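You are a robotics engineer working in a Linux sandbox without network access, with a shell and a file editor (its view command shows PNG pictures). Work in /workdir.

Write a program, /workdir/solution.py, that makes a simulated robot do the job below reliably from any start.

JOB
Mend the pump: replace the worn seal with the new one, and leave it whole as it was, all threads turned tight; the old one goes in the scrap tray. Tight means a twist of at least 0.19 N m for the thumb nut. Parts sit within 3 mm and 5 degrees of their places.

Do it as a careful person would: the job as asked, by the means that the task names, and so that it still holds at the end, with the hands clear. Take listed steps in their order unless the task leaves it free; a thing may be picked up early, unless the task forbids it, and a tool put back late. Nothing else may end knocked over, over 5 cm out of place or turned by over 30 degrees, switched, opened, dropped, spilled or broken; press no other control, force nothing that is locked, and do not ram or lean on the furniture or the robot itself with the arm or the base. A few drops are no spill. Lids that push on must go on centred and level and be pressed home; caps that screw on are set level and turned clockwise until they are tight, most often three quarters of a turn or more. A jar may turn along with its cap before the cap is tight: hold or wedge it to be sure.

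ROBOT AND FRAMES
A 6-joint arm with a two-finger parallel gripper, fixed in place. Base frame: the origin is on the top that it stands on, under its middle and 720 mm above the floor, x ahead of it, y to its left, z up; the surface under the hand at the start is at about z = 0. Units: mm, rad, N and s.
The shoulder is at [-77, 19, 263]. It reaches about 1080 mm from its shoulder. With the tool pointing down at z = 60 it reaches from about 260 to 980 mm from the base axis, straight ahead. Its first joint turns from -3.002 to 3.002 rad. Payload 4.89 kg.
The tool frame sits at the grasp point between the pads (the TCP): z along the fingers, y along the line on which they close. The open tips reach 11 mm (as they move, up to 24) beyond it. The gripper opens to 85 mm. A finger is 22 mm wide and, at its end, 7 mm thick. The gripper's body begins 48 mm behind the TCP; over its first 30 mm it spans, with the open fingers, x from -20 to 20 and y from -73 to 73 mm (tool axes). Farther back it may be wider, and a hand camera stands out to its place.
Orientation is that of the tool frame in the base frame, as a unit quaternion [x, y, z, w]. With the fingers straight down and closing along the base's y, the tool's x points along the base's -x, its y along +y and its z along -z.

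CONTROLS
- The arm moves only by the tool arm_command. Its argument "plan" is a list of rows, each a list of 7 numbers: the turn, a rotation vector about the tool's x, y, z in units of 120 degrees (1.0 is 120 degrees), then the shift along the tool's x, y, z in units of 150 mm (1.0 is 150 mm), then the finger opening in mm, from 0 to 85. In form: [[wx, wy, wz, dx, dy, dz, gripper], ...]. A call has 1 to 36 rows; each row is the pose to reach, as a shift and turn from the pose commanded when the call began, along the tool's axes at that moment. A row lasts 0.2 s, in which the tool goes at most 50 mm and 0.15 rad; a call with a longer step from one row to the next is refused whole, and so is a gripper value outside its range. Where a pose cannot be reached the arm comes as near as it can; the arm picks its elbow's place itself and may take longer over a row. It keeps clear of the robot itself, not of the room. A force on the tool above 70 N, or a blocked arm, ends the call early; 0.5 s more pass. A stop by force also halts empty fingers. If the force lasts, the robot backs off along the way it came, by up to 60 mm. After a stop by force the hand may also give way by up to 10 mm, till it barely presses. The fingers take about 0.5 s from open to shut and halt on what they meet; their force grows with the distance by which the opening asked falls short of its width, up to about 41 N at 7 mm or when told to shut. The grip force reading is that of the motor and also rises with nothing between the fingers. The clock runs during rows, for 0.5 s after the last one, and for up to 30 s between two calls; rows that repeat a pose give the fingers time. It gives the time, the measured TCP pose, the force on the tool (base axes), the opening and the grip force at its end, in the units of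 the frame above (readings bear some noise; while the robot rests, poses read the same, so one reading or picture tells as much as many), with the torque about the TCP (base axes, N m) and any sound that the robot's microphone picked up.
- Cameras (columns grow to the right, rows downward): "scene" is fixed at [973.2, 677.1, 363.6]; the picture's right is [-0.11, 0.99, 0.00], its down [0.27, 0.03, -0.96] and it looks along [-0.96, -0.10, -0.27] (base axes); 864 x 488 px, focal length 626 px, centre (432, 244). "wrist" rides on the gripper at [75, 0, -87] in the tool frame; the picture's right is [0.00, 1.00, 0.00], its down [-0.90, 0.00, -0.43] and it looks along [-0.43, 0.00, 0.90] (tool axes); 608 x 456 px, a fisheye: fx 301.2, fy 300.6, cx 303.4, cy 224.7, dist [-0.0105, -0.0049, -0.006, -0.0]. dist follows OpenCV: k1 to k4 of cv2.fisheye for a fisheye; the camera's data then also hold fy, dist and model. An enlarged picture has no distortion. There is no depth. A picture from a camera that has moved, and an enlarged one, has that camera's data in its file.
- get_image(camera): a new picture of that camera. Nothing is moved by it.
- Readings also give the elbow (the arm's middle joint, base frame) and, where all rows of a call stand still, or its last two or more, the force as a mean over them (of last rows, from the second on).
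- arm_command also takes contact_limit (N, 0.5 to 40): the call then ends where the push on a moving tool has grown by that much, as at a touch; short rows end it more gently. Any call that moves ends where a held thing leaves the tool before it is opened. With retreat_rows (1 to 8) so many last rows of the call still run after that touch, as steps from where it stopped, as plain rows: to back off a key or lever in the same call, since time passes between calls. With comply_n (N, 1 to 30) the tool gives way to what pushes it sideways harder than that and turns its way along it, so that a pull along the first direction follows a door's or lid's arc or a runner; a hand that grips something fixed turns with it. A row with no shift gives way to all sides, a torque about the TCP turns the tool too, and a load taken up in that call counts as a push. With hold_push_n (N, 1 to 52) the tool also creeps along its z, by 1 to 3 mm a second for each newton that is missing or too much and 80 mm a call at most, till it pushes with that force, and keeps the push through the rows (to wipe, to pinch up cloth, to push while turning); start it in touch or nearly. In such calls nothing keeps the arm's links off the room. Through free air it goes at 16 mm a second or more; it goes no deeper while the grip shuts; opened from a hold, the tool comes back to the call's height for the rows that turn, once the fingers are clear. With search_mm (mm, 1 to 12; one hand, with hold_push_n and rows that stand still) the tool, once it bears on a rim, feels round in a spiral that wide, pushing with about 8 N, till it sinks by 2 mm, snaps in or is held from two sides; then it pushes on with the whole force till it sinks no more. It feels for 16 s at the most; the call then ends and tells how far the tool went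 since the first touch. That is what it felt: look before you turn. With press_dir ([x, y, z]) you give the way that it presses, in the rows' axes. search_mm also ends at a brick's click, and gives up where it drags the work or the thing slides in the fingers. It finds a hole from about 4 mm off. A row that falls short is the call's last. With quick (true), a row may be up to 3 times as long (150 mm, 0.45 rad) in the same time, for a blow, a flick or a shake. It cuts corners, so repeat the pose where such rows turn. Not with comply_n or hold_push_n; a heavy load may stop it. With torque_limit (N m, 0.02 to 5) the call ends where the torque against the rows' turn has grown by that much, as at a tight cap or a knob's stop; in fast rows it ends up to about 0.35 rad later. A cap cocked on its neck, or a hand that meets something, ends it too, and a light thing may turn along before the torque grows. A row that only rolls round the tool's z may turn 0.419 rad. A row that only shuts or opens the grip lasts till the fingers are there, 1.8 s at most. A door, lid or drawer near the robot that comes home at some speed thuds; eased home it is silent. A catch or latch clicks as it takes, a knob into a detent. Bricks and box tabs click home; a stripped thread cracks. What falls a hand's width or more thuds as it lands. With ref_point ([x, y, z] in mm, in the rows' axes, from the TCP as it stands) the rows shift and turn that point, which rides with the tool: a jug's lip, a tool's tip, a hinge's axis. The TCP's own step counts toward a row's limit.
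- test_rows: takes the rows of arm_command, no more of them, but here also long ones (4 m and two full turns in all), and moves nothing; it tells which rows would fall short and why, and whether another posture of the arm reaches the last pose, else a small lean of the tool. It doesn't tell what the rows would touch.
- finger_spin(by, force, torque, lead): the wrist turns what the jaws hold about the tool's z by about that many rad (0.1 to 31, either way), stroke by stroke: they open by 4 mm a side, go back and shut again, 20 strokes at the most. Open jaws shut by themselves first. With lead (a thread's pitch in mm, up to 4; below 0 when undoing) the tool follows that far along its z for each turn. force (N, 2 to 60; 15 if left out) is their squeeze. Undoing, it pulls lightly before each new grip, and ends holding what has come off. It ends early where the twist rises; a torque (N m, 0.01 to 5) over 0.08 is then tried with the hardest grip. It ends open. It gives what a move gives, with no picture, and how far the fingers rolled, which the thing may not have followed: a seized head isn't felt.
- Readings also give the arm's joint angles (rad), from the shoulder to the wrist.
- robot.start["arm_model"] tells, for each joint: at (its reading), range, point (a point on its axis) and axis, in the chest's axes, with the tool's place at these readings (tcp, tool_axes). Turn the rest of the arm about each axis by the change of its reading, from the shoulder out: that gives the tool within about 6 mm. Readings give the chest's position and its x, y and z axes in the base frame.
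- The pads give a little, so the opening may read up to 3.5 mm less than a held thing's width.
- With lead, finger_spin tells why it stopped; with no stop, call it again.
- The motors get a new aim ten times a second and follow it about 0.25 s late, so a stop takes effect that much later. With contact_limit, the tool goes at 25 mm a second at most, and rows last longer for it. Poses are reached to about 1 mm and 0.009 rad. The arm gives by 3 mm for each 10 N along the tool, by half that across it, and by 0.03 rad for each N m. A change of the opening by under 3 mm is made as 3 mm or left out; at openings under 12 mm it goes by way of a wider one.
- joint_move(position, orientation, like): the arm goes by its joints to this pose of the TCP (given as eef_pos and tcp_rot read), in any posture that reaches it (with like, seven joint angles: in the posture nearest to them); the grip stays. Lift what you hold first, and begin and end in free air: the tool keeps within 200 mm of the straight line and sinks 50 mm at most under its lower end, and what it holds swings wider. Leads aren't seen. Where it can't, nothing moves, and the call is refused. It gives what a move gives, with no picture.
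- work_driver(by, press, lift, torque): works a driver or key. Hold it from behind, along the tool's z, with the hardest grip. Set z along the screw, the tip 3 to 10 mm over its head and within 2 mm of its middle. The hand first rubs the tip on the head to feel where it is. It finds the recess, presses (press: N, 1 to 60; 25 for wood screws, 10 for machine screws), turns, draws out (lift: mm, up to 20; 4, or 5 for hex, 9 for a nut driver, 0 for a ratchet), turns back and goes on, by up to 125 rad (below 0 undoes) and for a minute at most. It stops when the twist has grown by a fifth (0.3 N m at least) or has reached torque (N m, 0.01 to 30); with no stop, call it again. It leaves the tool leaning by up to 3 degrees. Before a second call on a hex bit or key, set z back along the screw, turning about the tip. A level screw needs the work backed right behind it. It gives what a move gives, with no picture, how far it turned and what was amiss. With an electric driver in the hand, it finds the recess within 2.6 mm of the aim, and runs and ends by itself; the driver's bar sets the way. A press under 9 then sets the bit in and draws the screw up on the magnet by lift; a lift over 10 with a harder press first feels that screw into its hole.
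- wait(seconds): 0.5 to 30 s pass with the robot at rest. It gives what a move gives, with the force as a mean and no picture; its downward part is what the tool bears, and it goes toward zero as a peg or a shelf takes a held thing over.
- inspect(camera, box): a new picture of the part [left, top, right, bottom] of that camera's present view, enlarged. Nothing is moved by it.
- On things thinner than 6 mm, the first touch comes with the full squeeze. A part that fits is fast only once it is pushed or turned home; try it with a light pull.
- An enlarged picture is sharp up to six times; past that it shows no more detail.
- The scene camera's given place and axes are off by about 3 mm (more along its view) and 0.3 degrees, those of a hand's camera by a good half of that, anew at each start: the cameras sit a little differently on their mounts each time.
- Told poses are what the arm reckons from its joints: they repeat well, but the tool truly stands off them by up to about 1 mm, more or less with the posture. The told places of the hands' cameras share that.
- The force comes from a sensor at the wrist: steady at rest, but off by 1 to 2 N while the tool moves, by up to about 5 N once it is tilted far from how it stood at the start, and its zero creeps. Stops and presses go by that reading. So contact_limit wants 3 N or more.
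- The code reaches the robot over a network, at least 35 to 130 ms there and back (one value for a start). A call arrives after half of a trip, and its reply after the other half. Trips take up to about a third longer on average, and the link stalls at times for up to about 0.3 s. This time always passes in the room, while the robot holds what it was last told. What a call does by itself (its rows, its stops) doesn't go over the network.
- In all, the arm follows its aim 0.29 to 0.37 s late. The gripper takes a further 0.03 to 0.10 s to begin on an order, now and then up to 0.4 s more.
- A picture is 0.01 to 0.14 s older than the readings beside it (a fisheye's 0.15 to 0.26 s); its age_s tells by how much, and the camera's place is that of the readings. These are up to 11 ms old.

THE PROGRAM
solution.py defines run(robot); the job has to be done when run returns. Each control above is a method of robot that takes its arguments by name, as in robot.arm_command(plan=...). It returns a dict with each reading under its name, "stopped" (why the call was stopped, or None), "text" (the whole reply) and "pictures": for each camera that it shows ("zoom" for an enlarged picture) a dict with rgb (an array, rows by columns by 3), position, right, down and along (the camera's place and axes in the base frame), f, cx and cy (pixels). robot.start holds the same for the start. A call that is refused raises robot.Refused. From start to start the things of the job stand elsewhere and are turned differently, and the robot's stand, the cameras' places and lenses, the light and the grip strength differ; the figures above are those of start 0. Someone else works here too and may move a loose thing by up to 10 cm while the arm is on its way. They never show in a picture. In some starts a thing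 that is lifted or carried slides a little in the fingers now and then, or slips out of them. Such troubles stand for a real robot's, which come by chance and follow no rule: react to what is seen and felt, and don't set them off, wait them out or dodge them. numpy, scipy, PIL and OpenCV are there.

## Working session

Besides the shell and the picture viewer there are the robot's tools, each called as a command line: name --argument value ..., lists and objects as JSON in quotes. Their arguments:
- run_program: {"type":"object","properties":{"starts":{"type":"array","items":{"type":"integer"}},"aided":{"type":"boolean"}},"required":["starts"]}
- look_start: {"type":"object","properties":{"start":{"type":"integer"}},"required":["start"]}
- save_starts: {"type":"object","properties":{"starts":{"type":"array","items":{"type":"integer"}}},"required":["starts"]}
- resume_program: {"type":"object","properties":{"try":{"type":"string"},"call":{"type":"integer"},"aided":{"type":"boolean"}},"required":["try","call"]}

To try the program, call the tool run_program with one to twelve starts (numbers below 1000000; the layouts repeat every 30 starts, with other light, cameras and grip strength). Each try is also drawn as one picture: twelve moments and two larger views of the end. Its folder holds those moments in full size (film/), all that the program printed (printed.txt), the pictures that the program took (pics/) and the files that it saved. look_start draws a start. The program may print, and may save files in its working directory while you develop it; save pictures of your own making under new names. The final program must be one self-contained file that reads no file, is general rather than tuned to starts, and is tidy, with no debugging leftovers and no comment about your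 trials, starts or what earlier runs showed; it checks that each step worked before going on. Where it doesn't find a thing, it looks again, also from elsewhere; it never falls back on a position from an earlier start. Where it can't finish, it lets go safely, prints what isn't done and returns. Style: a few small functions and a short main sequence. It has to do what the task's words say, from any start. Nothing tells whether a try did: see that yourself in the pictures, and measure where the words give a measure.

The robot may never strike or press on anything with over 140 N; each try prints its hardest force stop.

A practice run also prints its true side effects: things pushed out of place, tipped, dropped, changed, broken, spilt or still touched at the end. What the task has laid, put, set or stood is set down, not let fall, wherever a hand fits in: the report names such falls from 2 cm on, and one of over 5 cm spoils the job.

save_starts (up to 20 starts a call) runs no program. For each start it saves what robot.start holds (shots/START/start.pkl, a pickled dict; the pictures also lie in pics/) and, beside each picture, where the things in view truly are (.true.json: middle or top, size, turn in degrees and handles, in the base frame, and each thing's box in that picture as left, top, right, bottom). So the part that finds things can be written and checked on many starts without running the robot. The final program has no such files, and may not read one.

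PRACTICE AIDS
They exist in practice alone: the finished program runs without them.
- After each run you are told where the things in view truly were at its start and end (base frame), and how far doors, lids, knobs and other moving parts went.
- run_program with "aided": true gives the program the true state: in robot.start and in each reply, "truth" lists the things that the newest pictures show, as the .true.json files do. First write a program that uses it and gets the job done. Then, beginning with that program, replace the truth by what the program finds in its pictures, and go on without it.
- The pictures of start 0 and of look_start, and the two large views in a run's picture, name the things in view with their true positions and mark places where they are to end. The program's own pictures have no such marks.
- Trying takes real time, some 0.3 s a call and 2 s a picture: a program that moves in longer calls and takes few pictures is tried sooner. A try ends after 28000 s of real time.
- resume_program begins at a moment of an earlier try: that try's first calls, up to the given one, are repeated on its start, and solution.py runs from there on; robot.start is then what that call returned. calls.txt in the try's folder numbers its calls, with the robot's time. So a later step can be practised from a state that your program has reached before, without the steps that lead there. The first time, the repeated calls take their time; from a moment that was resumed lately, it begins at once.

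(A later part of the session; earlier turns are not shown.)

run_program --starts '[60,61,62,64,66,68,73,79,81,83,87,88]'

```text
start 60: the program ran to its end; ended at 733 s after 438 calls; force stops 0; side effects: none; picture: runs/022_start60/film.png
truly, at the start (base frame, mm): new seal middle [203.0, 595.0, 16.0], turned 133.0 degrees; pump head middle [163.0, 615.0, 62.0], turned 45.0 degrees; thumb nut middle [143.0, 595.0, 82.0], turned 45.0 degrees; thumb nut middle [182.0, 635.0, 82.0], turned 45.0 degrees; scrap top [332.0, 757.0, 4.0], turned 42.0 degrees; leaflet middle [-13.0, 782.0, 133.0], turned 49.0 degrees; seal rest middle [50.0, 445.0, 7.0], turned 49.0 degrees; bleed screw middle [-179.0, 330.0, 23.0], turned 45.0 degrees
truly, at the end (base frame, mm): pump head middle [163.0, 615.0, 62.0], turned 45.0 degrees; thumb nut middle [143.0, 595.0, 82.0], turned 55.0 degrees; thumb nut middle [182.0, 635.0, 82.0], turned -36.0 degrees; worn seal middle [334.0, 757.0, 10.0], turned -15.0 degrees; scrap top [332.0, 757.0, 4.0], turned 42.0 degrees; leaflet middle [-13.0, 782.0, 133.0], turned 49.0 degrees; seal rest middle [50.0, 445.0, 7.0], turned 49.0 degrees; scrap tray middle [332.0, 757.0, 11.0], turned 42.0 degrees
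Trying again: the pump head is not in the fingers.
The pump is mended.

start 61: the program ran to its end; ended at 867 s after 507 calls; force stops 0; side effects: none; picture: runs/022_start61/film.png
truly, at the start (base frame, mm): new seal middle [126.0, 683.0, 6.0], turned -21.0 degrees; pump head middle [233.0, 686.0, 62.0], turned 45.0 degrees; thumb nut middle [214.0, 666.0, 82.0], turned 45.0 degrees; thumb nut middle [253.0, 706.0, 82.0], turned 45.0 degrees; scrap top [403.0, 827.0, 4.0], turned 42.0 degrees; leaflet middle [68.0, 862.0, 133.0], turned 57.0 degrees; seal rest middle [120.0, 516.0, 7.0], turned 49.0 degrees; bleed screw middle [-108.0, 401.0, 23.0], turned 45.0 degrees; vacuum gauge middle [-52.0, 344.0, 27.0], turned 45.0 degrees; red cartridge middle [-173.0, 378.0, 46.0], turned 45.0 degrees; yellow cartridge middle [-140.0, 345.0, 46.0], turned 45.0 degrees
truly, at the end (base frame, mm): pump head middle [233.0, 686.0, 62.0], turned 45.0 degrees; thumb nut middle [214.0, 666.0, 82.0], turned 56.0 degrees; thumb nut middle [253.0, 706.0, 82.0], turned 82.0 degrees; worn seal middle [404.0, 829.0, 10.0], turned 105.0 degrees; scrap top [403.0, 827.0, 4.0], turned 42.0 degrees; leaflet middle [68.0, 862.0, 133.0], turned 57.0 degrees; seal rest middle [120.0, 516.0, 7.0], turned 49.0 degrees; scrap tray middle [403.0, 827.0, 11.0], turned 42.0 degrees
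Trying again: the thumb nut is not in the fingers.
Trying again: the thumb nut is not in the fingers.
Trying again: the thumb nut sits askew in the fingers.
Trying again: the thumb nut is not in the fingers.
Trying again: the thumb nut is not in the fingers.
The pump is mended.

start 62: the program ran to its end; ended at 745 s after 439 calls; force stops 0; side effects: none; picture: runs/022_start62/film.png
truly, at the start (base frame, mm): new seal middle [120.0, 595.0, 14.0], turned 104.0 degrees; pump head middle [233.0, 686.0, 62.0], turned 45.0 degrees; thumb nut middle [214.0, 666.0, 82.0], turned 45.0 degrees; thumb nut middle [253.0, 706.0, 82.0], turned 45.0 degrees; scrap top [403.0, 827.0, 4.0], turned 42.0 degrees; seal rest middle [90.0, 576.0, 7.0], turned 73.0 degrees; vacuum gauge middle [-52.0, 344.0, 27.0], turned 45.0 degrees
truly, at the end (base frame, mm): pump head middle [234.0, 686.0, 62.0], turned 45.0 degrees; thumb nut middle [214.0, 666.0, 82.0], turned 60.0 degrees; thumb nut middle [253.0, 706.0, 82.0], turned -40.0 degrees; worn seal middle [404.0, 828.0, 10.0], turned 105.0 degrees; scrap top [403.0, 827.0, 4.0], turned 42.0 degrees; leaflet middle [105.0, 820.0, 133.0], turned 45.0 degrees; seal rest middle [90.0, 576.0, 7.0], turned 73.0 degrees; scrap tray middle [403.0, 827.0, 11.0], turned 42.0 degrees
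The pump is mended.

start 64: the program ran to its end; ended at 737 s after 422 calls; force stops 0; side effects: none; picture: runs/022_start64/film.png
truly, at the start (base frame, mm): new seal middle [566.0, -355.0, 6.0], turned -165.0 degrees; pump head middle [686.0, -233.0, 62.0], turned -45.0 degrees; thumb nut middle [666.0, -214.0, 82.0], turned -45.0 degrees; thumb nut middle [706.0, -253.0, 82.0], turned -45.0 degrees; scrap top [827.0, -403.0, 4.0], turned -48.0 degrees; red cartridge middle [378.0, 173.0, 46.0], turned -45.0 degrees; bleed screw middle [401.0, 108.0, 23.0], turned -45.0 degrees; yellow cartridge middle [345.0, 140.0, 46.0], turned -45.0 degrees; leaflet middle [723.0, -31.0, 133.0], turned -38.0 degrees; green cartridge middle [313.0, 107.0, 46.0], turned -45.0 degrees; vacuum gauge middle [344.0, 52.0, 27.0], turned -45.0 degrees; yellow stopcock middle [337.0, 209.0, 23.0], turned -45.0 degrees; blue stopcock middle [304.0, 177.0, 23.0], turned -45.0 degrees; fittings holder middle [329.0, 124.0, 8.0], turned -45.0 degrees; blue cartridge middle [280.0, 75.0, 46.0], turned -45.0 degrees; red stopcock middle [272.0, 144.0, 23.0], turned -45.0 degrees
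truly, at the end (base frame, mm): pump head middle [686.0, -233.0, 62.0], turned -45.0 degrees; thumb nut middle [666.0, -214.0, 82.0], turned -48.0 degrees; thumb nut middle [706.0, -253.0, 82.0], turned -84.0 degrees; worn seal middle [827.0, -404.0, 10.0], turned 15.0 degrees; scrap top [827.0, -403.0, 4.0], turned -48.0 degrees; leaflet middle [723.0, -31.0, 133.0], turned -38.0 degrees; seal rest middle [516.0, -120.0, 7.0], turned -41.0 degrees; scrap tray middle [827.0, -403.0, 11.0], turned -48.0 degrees
The pump is mended.

start 66: the program ran to its end; ended at 710 s after 439 calls; force stops 0; side effects: none; picture: runs/022_start66/film.png
truly, at the start (base frame, mm): new seal middle [140.0, 708.0, 6.0], turned -172.0 degrees; pump head middle [233.0, 686.0, 62.0], turned 45.0 degrees; thumb nut middle [214.0, 666.0, 82.0], turned 45.0 degrees; thumb nut middle [253.0, 706.0, 82.0], turned 45.0 degrees; scrap top [403.0, 827.0, 4.0], turned 42.0 degrees
truly, at the end (base frame, mm): pump head middle [234.0, 686.0, 62.0], turned 46.0 degrees; thumb nut middle [214.0, 666.0, 82.0], turned 30.0 degrees; thumb nut middle [253.0, 706.0, 82.0], turned -35.0 degrees; worn seal middle [403.0, 828.0, 10.0], turned 105.0 degrees; scrap top [403.0, 827.0, 4.0], turned 42.0 degrees; leaflet middle [33.0, 801.0, 133.0], turned 42.0 degrees; seal rest middle [120.0, 516.0, 7.0], turned 49.0 degrees; scrap tray middle [403.0, 827.0, 11.0], turned 42.0 degrees
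The pump is mended.

start 68: the program ran to its end; ended at 869 s after 507 calls; force stops 0; side effects: none; picture: runs/022_start68/film.png
truly, at the start (base frame, mm): new seal middle [595.0, -159.0, 6.0], turned 157.0 degrees; pump head middle [686.0, -233.0, 62.0], turned -45.0 degrees; thumb nut middle [666.0, -214.0, 82.0], turned -45.0 degrees; thumb nut middle [706.0, -253.0, 82.0], turned -45.0 degrees; scrap top [827.0, -403.0, 4.0], turned -48.0 degrees
truly, at the end (base frame, mm): pump head middle [686.0, -233.0, 62.0], turned -45.0 degrees; thumb nut middle [666.0, -214.0, 82.0], turned -47.0 degrees; thumb nut middle [706.0, -253.0, 82.0], turned 59.0 degrees; worn seal middle [828.0, -403.0, 10.0], turned 40.0 degrees; scrap top [827.0, -403.0, 4.0], turned -48.0 degrees; leaflet middle [867.0, -119.0, 133.0], turned -58.0 degrees; seal rest middle [516.0, -120.0, 7.0], turned -41.0 degrees; scrap tray middle [827.0, -403.0, 11.0], turned -48.0 degrees
Trying again: the fingers met something beside the pump head.
Trying again: the thumb nut is not in the fingers.
Trying again: the thumb nut is not in the fingers.
Trying again: the thumb nut is not in the fingers.
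Trying again: the thumb nut is not in the fingers.
The pump is mended.

start 73: the program ran to its end; ended at 737 s after 436 calls; force stops 0; side effects: none; picture: runs/022_start73/film.png
truly, at the start (base frame, mm): new seal middle [413.0, 619.0, 6.0], turned 165.0 degrees; pump head middle [233.0, 686.0, 62.0], turned 45.0 degrees; thumb nut middle [214.0, 666.0, 82.0], turned 45.0 degrees; thumb nut middle [253.0, 706.0, 82.0], turned 45.0 degrees; scrap top [326.0, 768.0, 4.0], turned 138.0 degrees; seal rest middle [120.0, 516.0, 7.0], turned 49.0 degrees; vacuum gauge middle [-52.0, 344.0, 27.0], turned 45.0 degrees; leaflet middle [41.0, 794.0, 133.0], turned 53.0 degrees; scrap tray middle [326.0, 768.0, 11.0], turned 138.0 degrees; bleed screw middle [-108.0, 401.0, 23.0], turned 45.0 degrees; blue cartridge middle [-75.0, 280.0, 46.0], turned 45.0 degrees; green cartridge middle [-107.0, 313.0, 46.0], turned 45.0 degrees; yellow cartridge middle [-140.0, 345.0, 46.0], turned 45.0 degrees
truly, at the end (base frame, mm): pump head middle [233.0, 686.0, 62.0], turned 45.0 degrees; thumb nut middle [214.0, 666.0, 82.0], turned 59.0 degrees; thumb nut middle [253.0, 706.0, 82.0], turned -32.0 degrees; worn seal middle [334.0, 762.0, 10.0], turned -15.0 degrees; scrap top [326.0, 768.0, 4.0], turned 138.0 degrees; leaflet middle [41.0, 794.0, 133.0], turned 53.0 degrees; scrap tray middle [326.0, 768.0, 11.0], turned 138.0 degrees; seal rest middle [120.0, 516.0, 7.0], turned 49.0 degrees
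The pump is mended.

start 79: the program ran to its end; ended at 735 s after 443 calls; force stops 0; side effects: none; picture: runs/022_start79/film.png
truly, at the start (base frame, mm): new seal middle [363.0, -491.0, 6.0], turned -99.0 degrees; pump head middle [270.0, -600.0, 62.0], turned -90.0 degrees; thumb nut middle [270.0, -572.0, 82.0], turned -90.0 degrees; thumb nut middle [270.0, -628.0, 82.0], turned -90.0 degrees; scrap top [250.0, -820.0, 4.0], turned -93.0 degrees
truly, at the end (base frame, mm): pump head middle [270.0, -600.0, 62.0], turned -90.0 degrees; thumb nut middle [270.0, -572.0, 82.0], turned -86.0 degrees; thumb nut middle [270.0, -628.0, 82.0], turned -27.0 degrees; worn seal middle [249.0, -822.0, 10.0], turned -30.0 degrees; scrap top [250.0, -820.0, 4.0], turned -93.0 degrees; leaflet middle [520.0, -638.0, 133.0], turned -90.0 degrees; seal rest middle [230.0, -400.0, 7.0], turned -86.0 degrees; scrap tray middle [250.0, -820.0, 11.0], turned -93.0 degrees
Trying again: the new seal is not in the fingers.
The pump is mended.

start 81: the program ran to its end; ended at 341 s after 195 calls; force stops 0; side effects: none; picture: runs/022_start81/film.png
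truly, at the start (base frame, mm): new seal middle [248.0, 532.0, 11.0], turned 36.0 degrees; pump head middle [304.0, 757.0, 62.0], turned 45.0 degrees; thumb nut middle [284.0, 737.0, 82.0], turned 45.0 degrees; thumb nut middle [324.0, 776.0, 82.0], turned 45.0 degrees; scrap top [474.0, 898.0, 4.0], turned 42.0 degrees; red cartridge middle [-102.0, 448.0, 46.0], turned 45.0 degrees; yellow cartridge middle [-69.0, 416.0, 46.0], turned 45.0 degrees; yellow stopcock middle [-139.0, 407.0, 23.0], turned 45.0 degrees; blue stopcock middle [-106.0, 375.0, 23.0], turned 45.0 degrees; green cartridge middle [-37.0, 383.0, 46.0], turned 45.0 degrees; bleed screw middle [-37.0, 472.0, 23.0], turned 45.0 degrees; red stopcock middle [-74.0, 342.0, 23.0], turned 45.0 degrees; fittings holder middle [-53.0, 400.0, 8.0], turned 45.0 degrees; blue cartridge middle [-4.0, 351.0, 46.0], turned 45.0 degrees; leaflet middle [-437.0, 423.0, 133.0], turned 45.0 degrees; vacuum gauge middle [19.0, 415.0, 27.0], turned 45.0 degrees
truly, at the end (base frame, mm): new seal middle [248.0, 532.0, 11.0], turned 36.0 degrees; pump head middle [469.0, 714.0, 12.0], turned 45.0 degrees; thumb nut middle [384.0, 677.0, 8.0], turned 81.0 degrees; thumb nut middle [431.0, 630.0, 8.0], turned 37.0 degrees; worn seal middle [466.0, 901.0, 10.0], turned -26.0 degrees; scrap top [465.0, 896.0, 4.0], turned 42.0 degrees; scrap tray middle [465.0, 896.0, 11.0], turned 42.0 degrees; leaflet middle [163.0, 937.0, 133.0], turned 36.0 degrees
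Trying again: the thumb nut is not in the fingers.
Stopped: a place is out of reach.  Not done: worn seal in the scrap tray, new seal on, head on, nuts on and tight.

start 83: the program ran to its end; ended at 322 s after 198 calls; force stops 0; side effects: none; picture: runs/022_start83/film.png
truly, at the start (base frame, mm): new seal middle [497.0, 662.0, 6.0], turned 102.0 degrees; pump head middle [339.0, 721.0, 62.0], turned 45.0 degrees; thumb nut middle [320.0, 701.0, 82.0], turned 45.0 degrees; thumb nut middle [359.0, 741.0, 82.0], turned 45.0 degrees; scrap top [509.0, 863.0, 4.0], turned 42.0 degrees; bleed screw middle [-2.0, 436.0, 23.0], turned 45.0 degrees; red cartridge middle [-66.0, 413.0, 46.0], turned 45.0 degrees; yellow cartridge middle [-34.0, 380.0, 46.0], turned 45.0 degrees; vacuum gauge middle [54.0, 380.0, 27.0], turned 45.0 degrees; green cartridge middle [-1.0, 348.0, 46.0], turned 45.0 degrees; blue cartridge middle [31.0, 315.0, 46.0], turned 45.0 degrees; fittings holder middle [-18.0, 364.0, 8.0], turned 45.0 degrees; yellow stopcock middle [-103.0, 372.0, 23.0], turned 45.0 degrees; blue stopcock middle [-71.0, 340.0, 23.0], turned 45.0 degrees; red stopcock middle [-38.0, 307.0, 23.0], turned 45.0 degrees; seal rest middle [226.0, 552.0, 7.0], turned 49.0 degrees
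truly, at the end (base frame, mm): new seal middle [497.0, 662.0, 6.0], turned 102.0 degrees; pump head middle [413.0, 541.0, 12.0], turned 45.0 degrees; thumb nut middle [431.0, 630.0, 8.0], turned 46.0 degrees; thumb nut middle [488.0, 596.0, 8.0], turned 80.0 degrees; worn seal middle [506.0, 864.0, 10.0], turned -16.0 degrees; scrap top [504.0, 857.0, 4.0], turned 42.0 degrees; scrap tray middle [504.0, 857.0, 11.0], turned 42.0 degrees; leaflet middle [199.0, 939.0, 133.0], turned 48.0 degrees
Trying again: the thumb nut is not in the fingers.
Stopped: a place is out of reach.  Not done: worn seal in the scrap tray, new seal on, head on, nuts on and tight.

start 87: the program ran to its end; ended at 736 s after 417 calls; force stops 0; side effects: none; picture: runs/022_start87/film.png
truly, at the start (base frame, mm): new seal middle [228.0, -566.0, 6.0], turned 151.0 degrees; pump head middle [320.0, -550.0, 62.0], turned -90.0 degrees; thumb nut middle [320.0, -522.0, 82.0], turned -90.0 degrees; thumb nut middle [320.0, -578.0, 82.0], turned -90.0 degrees; scrap top [300.0, -770.0, 4.0], turned -93.0 degrees; seal rest middle [280.0, -350.0, 7.0], turned -86.0 degrees; leaflet middle [585.0, -649.0, 133.0], turned -90.0 degrees
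truly, at the end (base frame, mm): pump head middle [320.0, -550.0, 62.0], turned -90.0 degrees; thumb nut middle [320.0, -522.0, 82.0], turned -152.0 degrees; thumb nut middle [320.0, -578.0, 82.0], turned -98.0 degrees; worn seal middle [299.0, -771.0, 10.0], turned -30.0 degrees; scrap top [300.0, -770.0, 4.0], turned -93.0 degrees; leaflet middle [585.0, -649.0, 133.0], turned -90.0 degrees; seal rest middle [280.0, -350.0, 7.0], turned -86.0 degrees; scrap tray middle [300.0, -770.0, 11.0], turned -93.0 degrees
The pump is mended.

start 88: the program ran to its end; ended at 344 s after 196 calls; force stops 0; side effects: none; picture: runs/022_start88/film.png
truly, at the start (base frame, mm): new seal middle [486.0, 637.0, 6.0], turned 80.0 degrees; pump head middle [339.0, 721.0, 62.0], turned 45.0 degrees; thumb nut middle [320.0, 701.0, 82.0], turned 45.0 degrees; thumb nut middle [359.0, 741.0, 82.0], turned 45.0 degrees; scrap top [509.0, 863.0, 4.0], turned 42.0 degrees; seal rest middle [226.0, 552.0, 7.0], turned 49.0 degrees; vacuum gauge middle [54.0, 380.0, 27.0], turned 45.0 degrees; blue cartridge middle [31.0, 315.0, 46.0], turned 45.0 degrees; green cartridge middle [-1.0, 348.0, 46.0], turned 45.0 degrees; bleed screw middle [-2.0, 436.0, 23.0], turned 45.0 degrees; yellow cartridge middle [-34.0, 380.0, 46.0], turned 45.0 degrees
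truly, at the end (base frame, mm): new seal middle [486.0, 637.0, 6.0], turned 80.0 degrees; pump head middle [361.0, 557.0, 12.0], turned 45.0 degrees; thumb nut middle [416.0, 628.0, 8.0], turned 46.0 degrees; thumb nut middle [458.0, 577.0, 8.0], turned 48.0 degrees; worn seal middle [504.0, 862.0, 10.0], turned 107.0 degrees; scrap top [503.0, 857.0, 4.0], turned 42.0 degrees; scrap tray middle [503.0, 857.0, 11.0], turned 42.0 degrees; leaflet middle [166.0, 818.0, 133.0], turned 34.0 degrees
Stopped: a place is out of reach.  Not done: worn seal in the scrap tray, new seal on, head on, nuts on and tight.
```

```bash
cd /workdir; for s in 81 83 88; do echo == $s; grep -v -e blobs -e fit_model runs/022_start$s/trace.txt | cut -c1-260 | tail -22; done
```

```text
== 81
241.1 c111 set_down  [431.  628.9   0. ] -> None 
248.4 c115 find  thumb nut [430.7 629.1   7.5] -> <[431.4 629.    6.2] y0.1 t0.9> 
248.4 c115 bring  thumb nut [323.9 776.3  81.5]   -> [431.4 629.    6.2] 
256.6 c119 find  pump head [304.1 756.5  62. ] -> <[304.8 756.8  63.1] y44.8 t0.7> 
256.6 c119 choose_grasp  pump head <[304.8 756.8  63.1] y44.8 t0.7> -> <[304.8 756.8  71.1] y-45.2 t180.0> 
267.8 c124 grip_on  pump head <[304.8 756.8  63.1] y44.8 t0.7> -> None 
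272.6 c127 look_in_hand -> None lean 0.0 w 76.0
281.4 c130    ! eef_pos: [468.8, 714.0, 21.0] | ft_force: [0.6, -0.1, -2.2] | ft_torque: [0.12, 0.02, 0.02] | gripper_width: 76.0 | grip_force: 43.9 | stopped in row 16: the force on the tool changed by as much as was asked; the commanded pose now lies on the 
284.2 c132 set_down  [468.  713.7   0. ] -> None 
291.8 c136 find  pump head [468.4 714.1  12. ] -> <[469.2 713.8  13.4] y44.7 t0.9> 
291.8 c136 bring  pump head [304.1 756.5  62. ]   -> [469.2 713.8  13.4] 
300.3 c140 find  worn seal [304.1 756.5  55.5] -> <[304.1 756.4  55.4] y0.3 t0.9> 
303.5 c141 spot_tray   -> [473.7 900.    4. ] 
303.5 c141 choose_grasp  worn seal <[304.1 756.4  55.5] y0.3 t0.9> -> <[304.1 756.4  75.5] y14.9 t180.0> 
313.5 c146 grip_on  worn seal <[304.1 756.4  55.5] y0.3 t0.9> -> None 
318.3 c149 look_in_hand -> None lean -0.0 w 22.0
322.8 c150 spot_tray   -> [472.7 900.6   4. ] 
330.1 c153    ! eef_pos: [470.1, 894.8, 32.7] | ft_force: [-0.2, -0.4, 1.3] | ft_torque: [0.07, -0.08, 0.03] | gripper_width: 21.6 | grip_force: 44.0 | stopped in row 14: the force on the tool changed by as much as was asked; the commanded pose now lies on the
332.9 c155 set_down  [472.7 900.6   4. ] -> None 
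340.0 c158    ! eef_pos: [441.1, 915.0, 299.8] | ft_force: [-0.7, -0.8, -0.7] | ft_torque: [0.13, -0.17, -0.02] | gripper_width: 85.2 | grip_force: 0.1 | out of reach, approached as far as the arm can: row 7 (row 7: joint 3 at its end (1 is at the shoulder); s
340.0 c158 find RAISED a place is out of reach
340.0 c158 bring RAISED a place is out of reach
== 83
220.1 c108 set_down RAISED the thumb nut is not in the fingers
234.8 c116 find  thumb nut [489.7 596.9   7.5] -> <[431.6 630.3   5.5] y0.2 t0.6> 
234.8 c116 bring  thumb nut [359.7 741.2  81.5]   -> [431.6 630.3   5.5] 
242.5 c120 find  pump head [339.9 721.4  62. ] -> <[339.4 720.3  63.7] y45.0 t0.6> 
242.5 c120 choose_grasp  pump head <[339.4 720.3  63.7] y45.0 t0.6> -> <[339.4 720.3  71.7] y-45.0 t180.0> 
253.0 c125 grip_on  pump head <[339.4 720.3  63.7] y45.0 t0.6> -> None 
257.5 c128 look_in_hand -> None lean -0.1 w 76.0
266.1 c131    ! eef_pos: [413.6, 540.3, 22.6] | ft_force: [0.1, 0.0, -2.0] | ft_torque: [-0.09, 0.1, 0.01] | gripper_width: 76.0 | grip_force: 52.4 | stopped in row 15: the force on the tool changed by as much as was asked; the commanded pose now lies on the r
268.7 c133 set_down  [413.5 540.4  -0. ] -> None 
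275.8 c137 find  pump head [413.2 540.3  12. ] -> <[412.6 540.5  13.6] y45.0 t0.8> 
275.8 c137 bring  pump head [339.9 721.4  62. ]   -> [412.6 540.5  13.6] 
283.7 c141 find  worn seal [339.9 721.4  55.5] -> <[340.  720.8  55.7] y-0.6 t0.9> 
286.6 c142 spot_tray   -> [508.9 865.2   4. ] 
286.6 c142 choose_grasp  worn seal <[340.  720.8  55.7] y-0.6 t0.9> -> <[340.  720.8  75.7] y15.0 t180.0> 
296.1 c147 grip_on  worn seal <[340.  720.8  55.7] y-0.6 t0.9> -> None 
300.7 c150 look_in_hand -> None lean -0.3 w 22.0
305.1 c151 spot_tray   -> [509.1 865.7   4. ] 
311.5 c154    ! eef_pos: [507.0, 861.1, 33.0] | ft_force: [0.2, 0.2, 0.0] | ft_torque: [0.01, 0.05, 0.0] | gripper_width: 22.0 | grip_force: 51.4 | stopped in row 15: the force on the tool changed by as much as was asked; the commanded pose now lies on the row
314.0 c156 set_down  [509.1 865.7   4. ] -> None 
321.0 c159    ! eef_pos: [488.1, 904.6, 301.3] | ft_force: [0.4, -0.5, -0.1] | ft_torque: [0.09, 0.05, 0.01] | gripper_width: 85.2 | grip_force: 0.2 | out of reach, approached as far as the arm can: row 7 (row 7: joint 3 at its end (1 is at the shoulder); shor
321.0 c159 find RAISED a place is out of reach
321.0 c159 bring RAISED a place is out of reach
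== 88
243.6 c112 set_down  [458.8 577.3  -0. ] -> None 
251.0 c116 find  thumb nut [458.5 576.8   7.5] -> <[458.1 577.8   7. ] y0.9 t1.0> 
251.0 c116 bring  thumb nut [359.3 741.1  81.5]   -> [458.1 577.8   7. ] 
259.3 c120 find  pump head [339.5 721.2  62. ] -> <[340.3 721.8  63.4] y45.1 t0.7> 
259.3 c120 choose_grasp  pump head <[340.3 721.8  63.4] y45.1 t0.7> -> <[340.3 721.8  71.4] y-44.9 t180.0> 
270.5 c125 grip_on  pump head <[340.3 721.8  63.4] y45.1 t0.7> -> None 
275.3 c128 look_in_hand -> None lean -0.4 w 76.0
284.1 c131    ! eef_pos: [360.8, 556.7, 21.4] | ft_force: [-0.3, 0.0, -3.0] | ft_torque: [0.01, -0.02, 0.01] | gripper_width: 76.0 | grip_force: 44.0 | stopped in row 16: the force on the tool changed by as much as was asked; the commanded pose now lies on the
286.9 c133 set_down  [361.2 555.8  -0. ] -> None 
294.5 c137 find  pump head [360.7 556.4  12. ] -> <[361.  557.3  13.5] y45.3 t0.5> 
294.5 c137 bring  pump head [339.5 721.2  62. ]   -> [361.  557.3  13.5] 
303.0 c141 find  worn seal [339.5 721.2  55.5] -> <[339.8 721.3  55.4] y-0.0 t0.9> 
306.2 c142 spot_tray   -> [507.7 865.7   4. ] 
306.2 c142 choose_grasp  worn seal <[339.8 721.3  55.5] y-0.0 t0.9> -> <[339.8 721.3  75.5] y-104.8 t180.0> 
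316.4 c147 grip_on  worn seal <[339.8 721.3  55.5] y-0.0 t0.9> -> None 
321.2 c150 look_in_hand -> None lean -0.3 w 21.9
325.7 c151 spot_tray   -> [508.4 865.    4. ] 
332.6 c154    ! eef_pos: [506.3, 860.7, 32.0] | ft_force: [-0.3, 0.1, 0.1] | ft_torque: [0.04, -0.1, 0.0] | gripper_width: 21.9 | grip_force: 44.1 | stopped in row 15: the force on the tool changed by as much as was asked; the commanded pose now lies on the ro
335.4 c156 set_down  [508.4 865.    4. ] -> None 
342.5 c159    ! eef_pos: [490.9, 904.5, 299.6] | ft_force: [-0.7, 0.6, -1.4] | ft_torque: [0.04, -0.17, -0.03] | gripper_width: 85.2 | grip_force: 0.1 | out of reach, approached as far as the arm can: row 7 (row 7: joint 3 at its end (1 is at the shoulder); sh
342.5 c159 find RAISED a place is out of reach
342.5 c159 bring RAISED a place is out of reach
```

View /workdir/runs/022_start88/film.png

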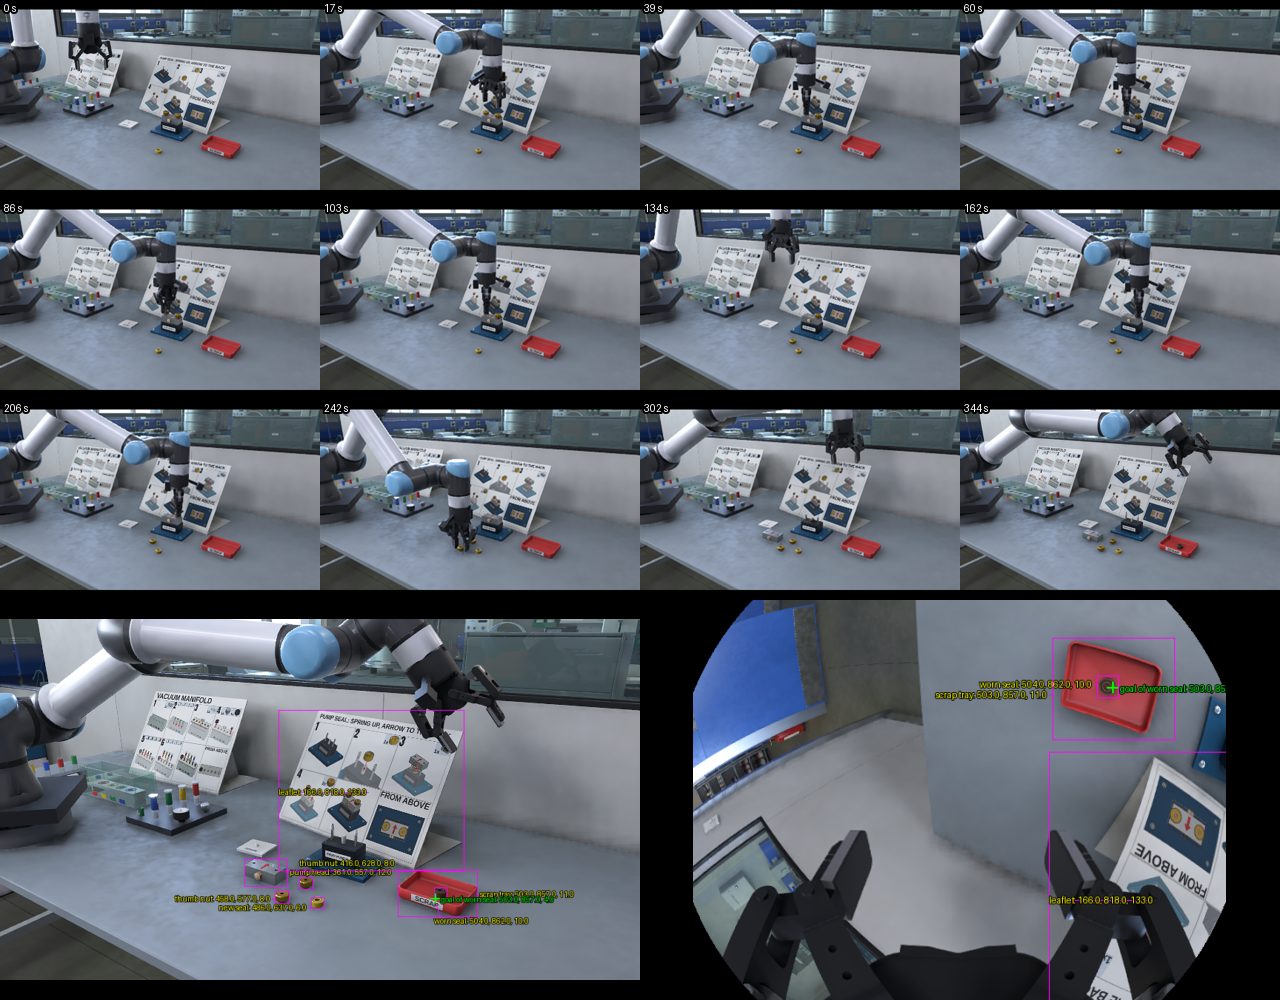

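```bash
cd /workdir && for s in 83 81; do echo == $s; cat runs/022_start$s/trace.txt | cut -c1-330 | grep -B8 -A16 "RAISED the thumb" | head -60; done
```

```text
== 83
128.0 c63 blobs   thumb nut -> ([496.2 661.3   7.5] [431.8 629.5   7.5] [356.8 741.2  81.5] [356.8 744.   81.5] [339.8 769.5  17.5]) 
129.2 c64 fit_model -> (<[360.  740.1  82.5] y-0.7 t1.7> 0.91) 
133.2 c66 fit_model -> (<[359.6 741.1  81.4] y-0.6 t1.1> 0.78) 
133.2 c66 find  thumb nut [359.7 741.2  81.5] -> <[359.6 741.1  81.4] y-0.6 t1.1> 
210.7 c104 unscrew  [359.7 741.2   0. ] 81.50 -> None 
214.2 c106 fit_model -> (<[-0.1 -0.  20.2] y-0.0 t179.3> 0.94) 
214.2 c106 look_in_hand -> None lean 0.7 w 24.8
220.1 c108    ! eef_pos: [489.7, 596.9, 67.7] | ft_force: [0.1, 0.5, -0.1] | ft_torque: [-0.07, 0.01, 0.01] | gripper_width: 0.0 | grip_force: 37.7 | heard: thud | stopped in row 4: the held thing left the tool; the commanded pose is now the measured one
220.1 c108 set_down RAISED the thumb nut is not in the fingers
223.3 c110 blobs   thumb nut -> ([496.9 661.6   7.5] [431.8 629.5   7.5]) 
224.5 c111 fit_model -> (<[494.1 660.3   8.7] y-17.7 t90.7> 0.53) 
228.5 c113 fit_model -> (<[498.3 662.9   8.5] y-85.4 t94.3> 0.40) 
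230.6 c114 fit_model -> (<[431.3 629.2   6.6] y0.5 t1.3> 0.78) 
234.8 c116 fit_model -> (<[431.6 630.3   5.5] y0.2 t0.6> 0.79) 
234.8 c116 find  thumb nut [489.7 596.9   7.5] -> <[431.6 630.3   5.5] y0.2 t0.6> 
234.8 c116 bring  thumb nut [359.7 741.2  81.5]   -> [431.6 630.3   5.5] 
237.3 c117 blobs   pump head -> ([344.1 717.1  62. ] [332.8 728.5  62. ] [318.6 742.6  22. ]) 
238.5 c118 fit_model -> (<[339.7 720.7  62.4] y45.0 t0.3> 0.91) 
242.5 c120 fit_model -> (<[339.4 720.3  63.7] y45.0 t0.6> 0.87) 
242.5 c120 find  pump head [339.9 721.4  62. ] -> <[339.4 720.3  63.7] y45.0 t0.6> 
242.5 c120 choose_grasp  pump head <[339.4 720.3  63.7] y45.0 t0.6> -> <[339.4 720.3  71.7] y-45.0 t180.0> 
253.0 c125 grip_on  pump head <[339.4 720.3  63.7] y45.0 t0.6> -> None 
257.5 c128 fit_model -> (<[-0.3 -0.  10.6] y-90.0 t179.9> 0.82) 
257.5 c128 look_in_hand -> None lean -0.1 w 76.0
266.1 c131    ! eef_pos: [413.6, 540.3, 22.6] | ft_force: [0.1, 0.0, -2.0] | ft_torque: [-0.09, 0.1, 0.01] | gripper_width: 76.0 | grip_force: 52.4 | stopped in row 15: the force on the tool changed by as much as was asked; the commanded pose now lies on the row's line, as far along as the tool got
== 81
24.4 c11 blobs   thumb nut -> ([246.9 530.4   7.5] [285.6 738.2  81.5] [323.2 777.   81.5] [258.8 756.6  17.5] [305.6 803.2  17.5]) 
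25.6 c12 fit_model -> (<[285.  736.4  82.4] y-0.6 t1.7> 0.90) 
29.7 c14 fit_model -> (<[284.5 736.4  81.3] y-0.0 t1.2> 0.91) 
29.7 c14 find  thumb nut [284.2 736.8  81.5] -> <[284.5 736.4  81.3] y-0.0 t1.2> 
113.1 c52 unscrew  [284.2 736.8  -0. ] 81.50 -> None 
116.8 c54 fit_model -> (<[ 0.1  0.1 21. ] y0.0 t179.3> 0.91) 
116.8 c54 look_in_hand -> None lean 0.7 w 24.8
126.2 c57    ! eef_pos: [396.1, 663.9, 38.8] | ft_force: [0.6, -0.9, 1.4] | ft_torque: [0.03, 0.07, 0.06] | gripper_width: 0.0 | grip_force: 35.6 | stopped in row 10: the force on the tool changed by as much as was asked; the commanded pose now lies on the row's line, as far along as the tool got
126.2 c57 set_down RAISED the thumb nut is not in the fingers
129.7 c59 blobs   thumb nut -> ([246.9 530.4   7.5] [385.9 677.1   7.5] [323.2 777.   81.5] [304.9 803.9  17.5]) 
131.0 c60 fit_model -> (<[384.8 676.8   6.2] y0.8 t2.8> 0.88) 
134.9 c62 fit_model -> (<[385.  676.3   7.4] y-0.2 t1.1> 0.86) 
134.9 c62 find  thumb nut [396.1 663.9   7.5] -> <[385.  676.3   7.4] y-0.2 t1.1> 
134.9 c62 bring  thumb nut [284.2 736.8  81.5]   -> [385.  676.3   7.4] 
137.6 c63 blobs   thumb nut -> ([249.8 530.4   7.5] [246.9 530.4   7.5] [385.2 677.8   7.5] [322.5 774.9  81.5] [321.1 779.1  81.5] [304.2 804.6  17.5]) 
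138.9 c64 fit_model -> (<[324.8 775.8  82.1] y1.4 t1.7> 0.92) 
143.1 c66 fit_model -> (<[323.6 776.4  81. ] y-0.6 t1.3> 0.78) 
143.1 c66 find  thumb nut [323.9 776.3  81.5] -> <[323.6 776.4  81. ] y-0.6 t1.3> 
224.2 c104 unscrew  [323.9 776.3   0. ] 81.50 -> None 
227.8 c106 fit_model -> (<[-0.3  0.  19.9] y0.0 t179.1> 0.92) 
227.8 c106 look_in_hand -> None lean 0.9 w 24.8
238.4 c109    ! eef_pos: [431.7, 629.1, 27.1] | ft_force: [0.3, -0.3, 0.6] | ft_torque: [0.04, 0.01, 0.03] | gripper_width: 24.8 | grip_force: 43.5 | stopped in row 16: the force on the tool changed by as much as was asked; the commanded pose now lies on the row's line, as far along as the tool got
241.1 c111 set_down  [431.  628.9   0. ] -> None 
243.3 c112 blobs   thumb nut -> ([426.8 630.4   7.5] [249.8 530.4   7.5] [385.9 677.1   7.5]) 
244.6 c113 fit_model -> (<[431.7 629.    6.5] y0.9 t1.6> 0.97) 
```

```bash
cd /workdir && for s in 61 68; do echo == $s; grep -v -e blobs -e fit_model -e "changed by as much" -e choose_grasp runs/022_start$s/trace.txt | sed 's/ft_force.*grip_force: [0-9.]* |//' | cut -c1-200; done
```

```text
== 61
5.2 c3 find_pump  -> <[235.  688.4   0. ] y45.3 t0.0> 
20.2 c10 two views <[233.3 686.   -0. ] y45.2 t0.0> 0.82
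20.2 c10 calibrate -> <[233.3 686.   -0. ] y45.2 t0.0> mount [ 77.3   0.2 -92.2]
27.4 c14 find  thumb nut [213.6 666.1  81.5] -> <[213.7 667.1  79.7] y-0.3 t0.5> 
107.1 c52 unscrew  [213.6 666.1  -0. ] 81.50 -> None 
110.7 c54 look_in_hand -> None lean 0.6 w 24.8
123.7 c59 set_down  [325.6 594.5   0. ] -> None 
130.5 c63 find  thumb nut [324.8 594.    7.5] -> <[325.2 594.    4. ] y-0.1 t1.1> 
130.5 c63 bring  thumb nut [213.6 666.1  81.5]   -> [325.2 594.    4. ] 
138.4 c67 find  thumb nut [253.  705.9  81.5] -> <[253.6 705.5  79.8] y-0.2 t0.8> 
220.5 c105 unscrew  [253.  705.9   0. ] 81.50 -> None 
224.1 c107 look_in_hand -> None lean 0.5 w 24.8
237.0 c112 set_down  [348.5 532.4  -0. ] -> None 
244.2 c116 find  thumb nut [348.4 532.4   7.5] -> <[348.  533.7   7.7] y-0.2 t0.4> 
244.2 c116 bring  thumb nut [253.  705.9  81.5]   -> [348.  533.7   7.7] 
252.2 c120 find  pump head [233.3 686.   62. ] -> <[232.5 686.2  65. ] y45.2 t0.7> 
263.0 c125 grip_on  pump head <[232.5 686.2  65. ] y45.2 t0.7> -> None 
267.7 c128 look_in_hand -> None lean -0.1 w 75.9
279.4 c133 set_down  [416.1 597.7   0. ] -> None 
286.6 c137 find  pump head [414.6 599.4  12. ] -> <[417.6 598.5  14.1] y45.4 t0.8> 
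286.6 c137 bring  pump head [233.3 686.   62. ]   -> [417.6 598.5  14.1] 
294.7 c141 find  worn seal [233.3 686.   55.5] -> <[233.3 686.3  55. ] y1.1 t0.8> 
297.6 c142 spot_tray   -> [400.5 829.8   4. ] 
307.2 c147 grip_on  worn seal <[233.3 686.3  55.5] y1.1 t0.8> -> None 
311.9 c150 look_in_hand -> None lean -0.9 w 21.9
316.3 c151 spot_tray   -> [403.4 828.7   4. ] 
326.4 c156 set_down  [403.4 828.7   4. ] -> None 
335.0 c160 find  worn seal [402.6 829.5   5.5] -> <[405.  828.1   6.7] y3.4 t1.2> 
338.7 c161 spot_tray   -> [400.4 830.4   4. ] 
338.7 c161 bring  worn seal [233.3 686.   55.5]   -> [405.  828.1   6.7] 
345.5 c165 find  new seal None -> <[125.7 684.    3.3] y-0.4 t0.7> 
355.8 c170 grip_on  new seal <[125.7 684.    5.5] y-0.4 t0.7> -> None 
361.1 c173 look_in_hand -> None lean -0.3 w 21.6
366.2 c175 look_in_hand -> None lean 0.0 w 21.6
372.9 c178 seat  [233.3 686.   55.5] -2.35 66.00 -> None err [ 0.4  0.2 -1.1]
383.8 c184 find  new seal [233.7 686.   55.5] -> <[232.6 686.2  55.9] y-0.5 t0.7> 
383.8 c184 bring  new seal None   -> [232.6 686.2  55.9] 
392.0 c188 find  pump head [417.6 598.5  14.1] -> <[417.1 598.9  14.4] y45.4 t1.1> 
402.8 c193 grip_on  pump head <[417.1 598.9  14.4] y45.4 t1.1> -> None 
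408.1 c196 look_in_hand -> None lean -0.4 w 75.9
413.0 c198 look_in_hand -> None lean -0.6 w 75.9
421.6 c202 seat  [233.3 686.   62. ] -0.78 84.00 -> None err [-0.2  0.1  0.4]
431.1 c208 find  pump head [232.2 686.4  62. ] -> <[232.3 686.1  64.4] y45.5 t0.6> 
431.1 c208 bring  pump head [417.6 598.5  14.1]   -> [232.3 686.1  64.4] 
438.9 c212 find  thumb nut [325.2 594.    4. ] -> <[324.7 594.3   4.2] y1.3 t1.2> 
449.3 c217 grip_on  thumb nut <[324.7 594.3   7.5] y1.3 t1.2> -> None 
454.6 c220 look_in_hand -> None lean 0.8 w 24.3
458.8 c222 look_in_hand -> None lean 0.7 w 24.3
464.2 c225 seat  [213.6 666.1  87.7] -0.78 84.00 -> None err [ 0.1 -0.3  0.1]
546.9 c261    ! eef_pos: [213.4, 665.7, 102.4] |  stopped in row 2: the torque grew by the amount asked; the commanded pose is now the measured one
554.2 c267 final_twist  [213.6 666.1  -0. ] 81.71 -> True twist 0.38
564.4 c273 find  thumb nut [213.8 666.3  81.5] -> <[213.7 667.2  79.7] y-0.3 t0.8> 
564.4 c273 bring  thumb nut [325.2 594.    4. ]   -> [213.7 667.2  79.7] 
572.5 c277 find  thumb nut [348.  533.7   7.7] -> <[348.6 533.5   7.6] y-0.0 t0.2> 
583.2 c282 grip_on  thumb nut <[348.6 533.5   7.6] y-0.0 t0.2> -> None 
587.2 c284    ! eef_pos: [348.1, 534.1, 125.4] |  stopped in row 5: the held thing left the tool; the commanded pose is now the measured one
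594.9 c288 find  thumb nut [348.1 534.1   7.5] -> <[313.1 668.6   7.1] y-0.2 t179.6> 
605.5 c293 grip_on  thumb nut <[313.1 668.6   7.5] y-0.2 t179.6> -> None 
609.4 c295    ! eef_pos: [320.8, 660.4, 125.1] |  stopped in row 5: the held thing left the tool; the commanded pose is now the measured one
616.9 c299 find  thumb nut [320.8 660.4   7.5] -> <[314.3 670.    5.5] y0.4 t179.3> 
627.5 c304 grip_on  thumb nut <[314.3 670.    7.5] y0.4 t179.3> -> None 
632.7 c307 look_in_hand -> None lean -135.7 w 24.0
632.7 c307 seat RAISED the thumb nut sits askew in the fingers
648.8 c313 set_down  [325.6 594.5   0. ] -> None 
657.2 c317 find  thumb nut [329.3 611.8   7.5] -> <[322.3 595.5  15.7] y-14.6 t90.8> 
669.1 c322 grip_on  thumb nut <[322.3 595.5  12.5] y-14.6 t90.8> -> None 
671.1 c323    ! eef_pos: [319.8, 584.0, 61.9] |  stopped in row 8: the held thing left the tool; the commanded pose is now the measured one
680.8 c328 find  thumb nut [319.8 584.    7.5] -> <[323.4 615.7   9.1] y-0.9 t0.8> 
691.1 c333 grip_on  thumb nut <[323.4 615.7   9.1] y-0.9 t0.8> -> None 
693.2 c334    ! eef_pos: [323.5, 615.4, 64.9] |  stopped in row 8: the held thing left the tool; the commanded pose is now the measured one
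701.4 c339 find  thumb nut [323.5 615.4   7.5] -> <[323.5 616.1   7.9] y-0.7 t0.7> 
712.1 c344 grip_on  thumb nut <[323.5 616.1   7.9] y-0.7 t0.7> -> None 
717.2 c347 look_in_hand -> None lean 0.8 w 24.3
721.8 c349 look_in_hand -> None lean 0.7 w 24.3
744.3 c353 seat  [253.  705.9  87.7] -0.78 84.00 -> None err [ 0.3 -0.3 -0.6]
829.6 c389    ! eef_pos: [252.9, 705.6, 102.0] |  stopped in row 3: the torque grew by the amount asked; the commanded pose is now the measured one
836.8 c395 final_twist  [253.  705.9   0. ] 81.69 -> True twist 0.36
847.2 c401 find  thumb nut [253.5 706.2  81.5] -> <[253.7 705.3  79.9] y0.0 t0.7> 
847.2 c401 bring  thumb nut [348.  533.7   7.7]   -> [253.7 705.3  79.9] 
865.1 c409 two views <[232.9 685.7   0. ] y45.3 t0.3> 0.78
865.1 c409 check_pump  -> None 
== 68
6.3 c3 find_pump  -> <[ 689.1 -233.     0. ] y-45.0 t0.0> 
22.3 c10 two views <[ 686.2 -232.7   -0. ] y-45.0 t0.0> 0.86
22.3 c10 calibrate -> <[ 686.2 -232.7   -0. ] y-45.0 t0.0> mount [ 77.6  -0.2 -91.9]
30.1 c14 find  thumb nut [ 666.4 -212.9   81.5] -> <[ 666.2 -212.5   80.5] y0.9 t1.1> 
112.8 c52 unscrew  [ 666.4 -212.9   -0. ] 81.50 -> None 
116.5 c54 look_in_hand -> None lean 0.6 w 24.8
129.9 c59 set_down  [ 594.3 -324.7   -0. ] -> None 
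137.0 c63 find  thumb nut [ 593.7 -324.3    7.5] -> <[ 595.  -323.8    6.2] y-0.0 t0.6> 
137.0 c63 bring  thumb nut [ 666.4 -212.9   81.5]   -> [ 595.  -323.8    6.2] 
145.6 c67 find  thumb nut [ 706.  -252.5   81.5] -> <[ 705.9 -252.2   81. ] y-0.1 t0.5> 
228.7 c105 unscrew  [ 706.  -252.5    0. ] 81.50 -> None 
232.4 c107 look_in_hand -> None lean 0.7 w 24.8
245.8 c112 set_down  [ 547.6 -371.3   -0. ] -> None 
253.3 c116 find  thumb nut [ 547.9 -371.6    7.5] -> <[ 547.8 -370.3    7.2] y-0.2 t0.6> 
253.3 c116 bring  thumb nut [ 706.  -252.5   81.5]   -> [ 547.8 -370.3    7.2] 
261.6 c120 find  pump head [ 686.2 -232.7   62. ] -> <[ 685.9 -231.8   63.8] y-45.0 t0.9> 
272.9 c125 grip_on  pump head <[ 685.9 -231.8   63.8] y-45.0 t0.9> -> None 
277.8 c128 look_in_hand -> None lean -0.2 w 75.9
289.7 c133 set_down  [ 635.3 -405.3    0. ] -> None 
297.4 c137 find  pump head [ 636.4 -404.4   12. ] -> <[ 635.9 -403.9   13.5] y-45.0 t0.3> 
297.4 c137 bring  pump head [ 686.2 -232.7   62. ]   -> [ 635.9 -403.9   13.5] 
306.3 c141 find  worn seal [ 686.2 -232.7   55.5] -> <[ 686.  -232.3   55.8] y1.5 t1.1> 
309.5 c142 spot_tray   -> [ 830.1 -401.2    4. ] 
319.9 c147 grip_on  worn seal <[ 686.  -232.3   55.8] y1.5 t1.1> -> None 
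324.8 c150 look_in_hand -> None lean -0.6 w 22.1
329.3 c151 spot_tray   -> [ 828.6 -402.     4. ] 
339.7 c156 set_down  [ 828.6 -402.     4. ] -> None 
348.7 c160 find  worn seal [ 828.2 -402.9    5.5] -> <[ 828.6 -401.8    8.7] y-1.3 t0.7> 
352.6 c161 spot_tray   -> [ 829.9 -400.4    4. ] 
352.6 c161 bring  worn seal [ 686.2 -232.7   55.5]   -> [ 828.6 -401.8    8.7] 
359.9 c165 find  new seal None -> <[ 596.  -157.2    3.7] y-0.1 t0.7> 
370.8 c170 grip_on  new seal <[ 596.  -157.2    5.5] y-0.1 t0.7> -> None 
376.3 c173 look_in_hand -> None lean 0.1 w 21.4
382.3 c175 look_in_hand -> None lean 0.1 w 21.4
389.1 c178 seat  [ 686.2 -232.7   55.5] -3.93 66.00 -> None err [ 0.3 -0.2 -0.4]
400.6 c184 find  new seal [ 686.9 -233.5   55.5] -> <[ 686.2 -232.3   55.8] y0.4 t0.5> 
400.6 c184 bring  new seal None   -> [ 686.2 -232.3   55.8] 
409.1 c188 find  pump head [ 635.9 -403.9   13.5] -> <[ 636.  -404.3   14.2] y-45.2 t0.6> 
418.4 c192 grip_on RAISED the fingers met something beside the pump head
430.6 c198 find  pump head [ 636.5 -404.9   12. ] -> <[ 680.9 -484.    13.6] y-47.0 t0.7> 
442.3 c203 grip_on  pump head <[ 680.9 -484.    13.6] y-47.0 t0.7> -> None 
447.8 c206 look_in_hand -> None lean -0.2 w 75.9
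453.0 c208 look_in_hand -> None lean -0.5 w 75.9
462.0 c212 seat  [ 686.2 -232.7   62. ] -2.36 84.00 -> None err [-0.1  0.2  0.5]
472.1 c218 find  pump head [ 686.2 -232.4   62. ] -> <[ 686.3 -231.4   63.6] y-45.0 t0.8> 
472.1 c218 bring  pump head [ 635.9 -403.9   13.5]   -> [ 686.3 -231.4   63.6] 
480.1 c222 find  thumb nut [ 595.  -323.8    6.2] -> <[ 594.8 -323.4    6.8] y-0.2 t1.2> 
491.2 c227 grip_on  thumb nut <[ 594.8 -323.4    7.5] y-0.2 t1.2> -> None 
493.0 c228    ! eef_pos: [595.1, -323.4, 54.6] |  stopped in row 6: the held thing left the tool; the commanded pose is now the measured one
502.0 c233 find  thumb nut [ 595.1 -323.4    7.5] -> <[ 594.4 -325.5    7.5] y0.1 t1.2> 
512.8 c238 grip_on  thumb nut <[ 594.4 -325.5    7.5] y0.1 t1.2> -> None 
518.1 c241 look_in_hand -> None lean 0.5 w 24.8
522.4 c243 look_in_hand -> None lean 0.5 w 24.8
527.6 c246 seat  [ 666.4 -212.9   87.7] -2.36 84.00 -> None err [-0.1 -0.   0.3]
605.1 c277    ! eef_pos: [666.6, -212.9, 101.9] |  stopped in row 33: the torque grew by the amount asked; the commanded pose is now the measured one
626.4 c296 final_twist  [ 666.4 -212.9   -0. ] 81.71 -> True twist 0.37
638.2 c302 find  thumb nut [ 666.6 -212.9   81.5] -> <[ 666.6 -212.5   81. ] y0.4 t1.8> 
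638.2 c302 bring  thumb nut [ 595.  -323.8    6.2]   -> [ 666.6 -212.5   81. ] 
646.7 c306 find  thumb nut [ 547.8 -370.3    7.2] -> <[ 547.8 -371.     6.9] y-0.0 t0.8> 
657.7 c311 grip_on  thumb nut <[ 547.8 -371.     7.5] y-0.0 t0.8> -> None 
661.6 c313    ! eef_pos: [547.7, -371.5, 112.9] |  stopped in row 4: the held thing left the tool; the commanded pose is now the measured one
670.4 c318 find  thumb nut [ 547.7 -371.5    7.5] -> <[ 541.  -342.3   10.9] y0.1 t178.8> 
683.1 c323 grip_on  thumb nut <[ 541.  -342.3    7.5] y0.1 t178.8> -> None 
685.1 c324    ! eef_pos: [538.0, -331.1, 57.6] |  stopped in row 8: the held thing left the tool; the commanded pose is now the measured one
695.6 c329 find  thumb nut [ 538.  -331.1    7.5] -> <[ 552.3 -337.5    6.7] y0.3 t0.7> 
706.8 c334 grip_on  thumb nut <[ 552.3 -337.5    7.5] y0.3 t0.7> -> None 
710.8 c336    ! eef_pos: [552.0, -337.7, 124.9] |  stopped in row 4: the held thing left the tool; the commanded pose is now the measured one
718.6 c340 find  thumb nut [ 552.  -337.7    7.5] -> <[ 553.  -337.6    5.8] y0.2 t0.8> 
729.9 c345 grip_on  thumb nut <[ 553.  -337.6    7.5] y0.2 t0.8> -> None 
735.4 c348 look_in_hand -> None lean 0.2 w 24.8
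740.6 c350 look_in_hand -> None lean 0.3 w 24.8
746.0 c353 seat  [ 706.  -252.5   87.7] -2.36 84.00 -> None err [-0.1 -0.1  0.3]
824.0 c384    ! eef_pos: [706.0, -252.4, 102.0] |  stopped in row 33: the torque grew by the amount asked; the commanded pose is now the measured one
836.7 c395 final_twist  [ 706.  -252.5    0. ] 81.70 -> True twist 0.36
848.0 c401 find  thumb nut [ 705.8 -252.5   81.5] -> <[ 705.9 -252.1   82.5] y-0.0 t1.1> 
848.0 c401 bring  thumb nut [ 547.8 -370.3    7.2]   -> [ 705.9 -252.1   82.5] 
866.7 c409 two views <[ 686.5 -232.6    0.5] y-45.0 t0.3> 0.57
866.7 c409 check_pump  -> None 
```

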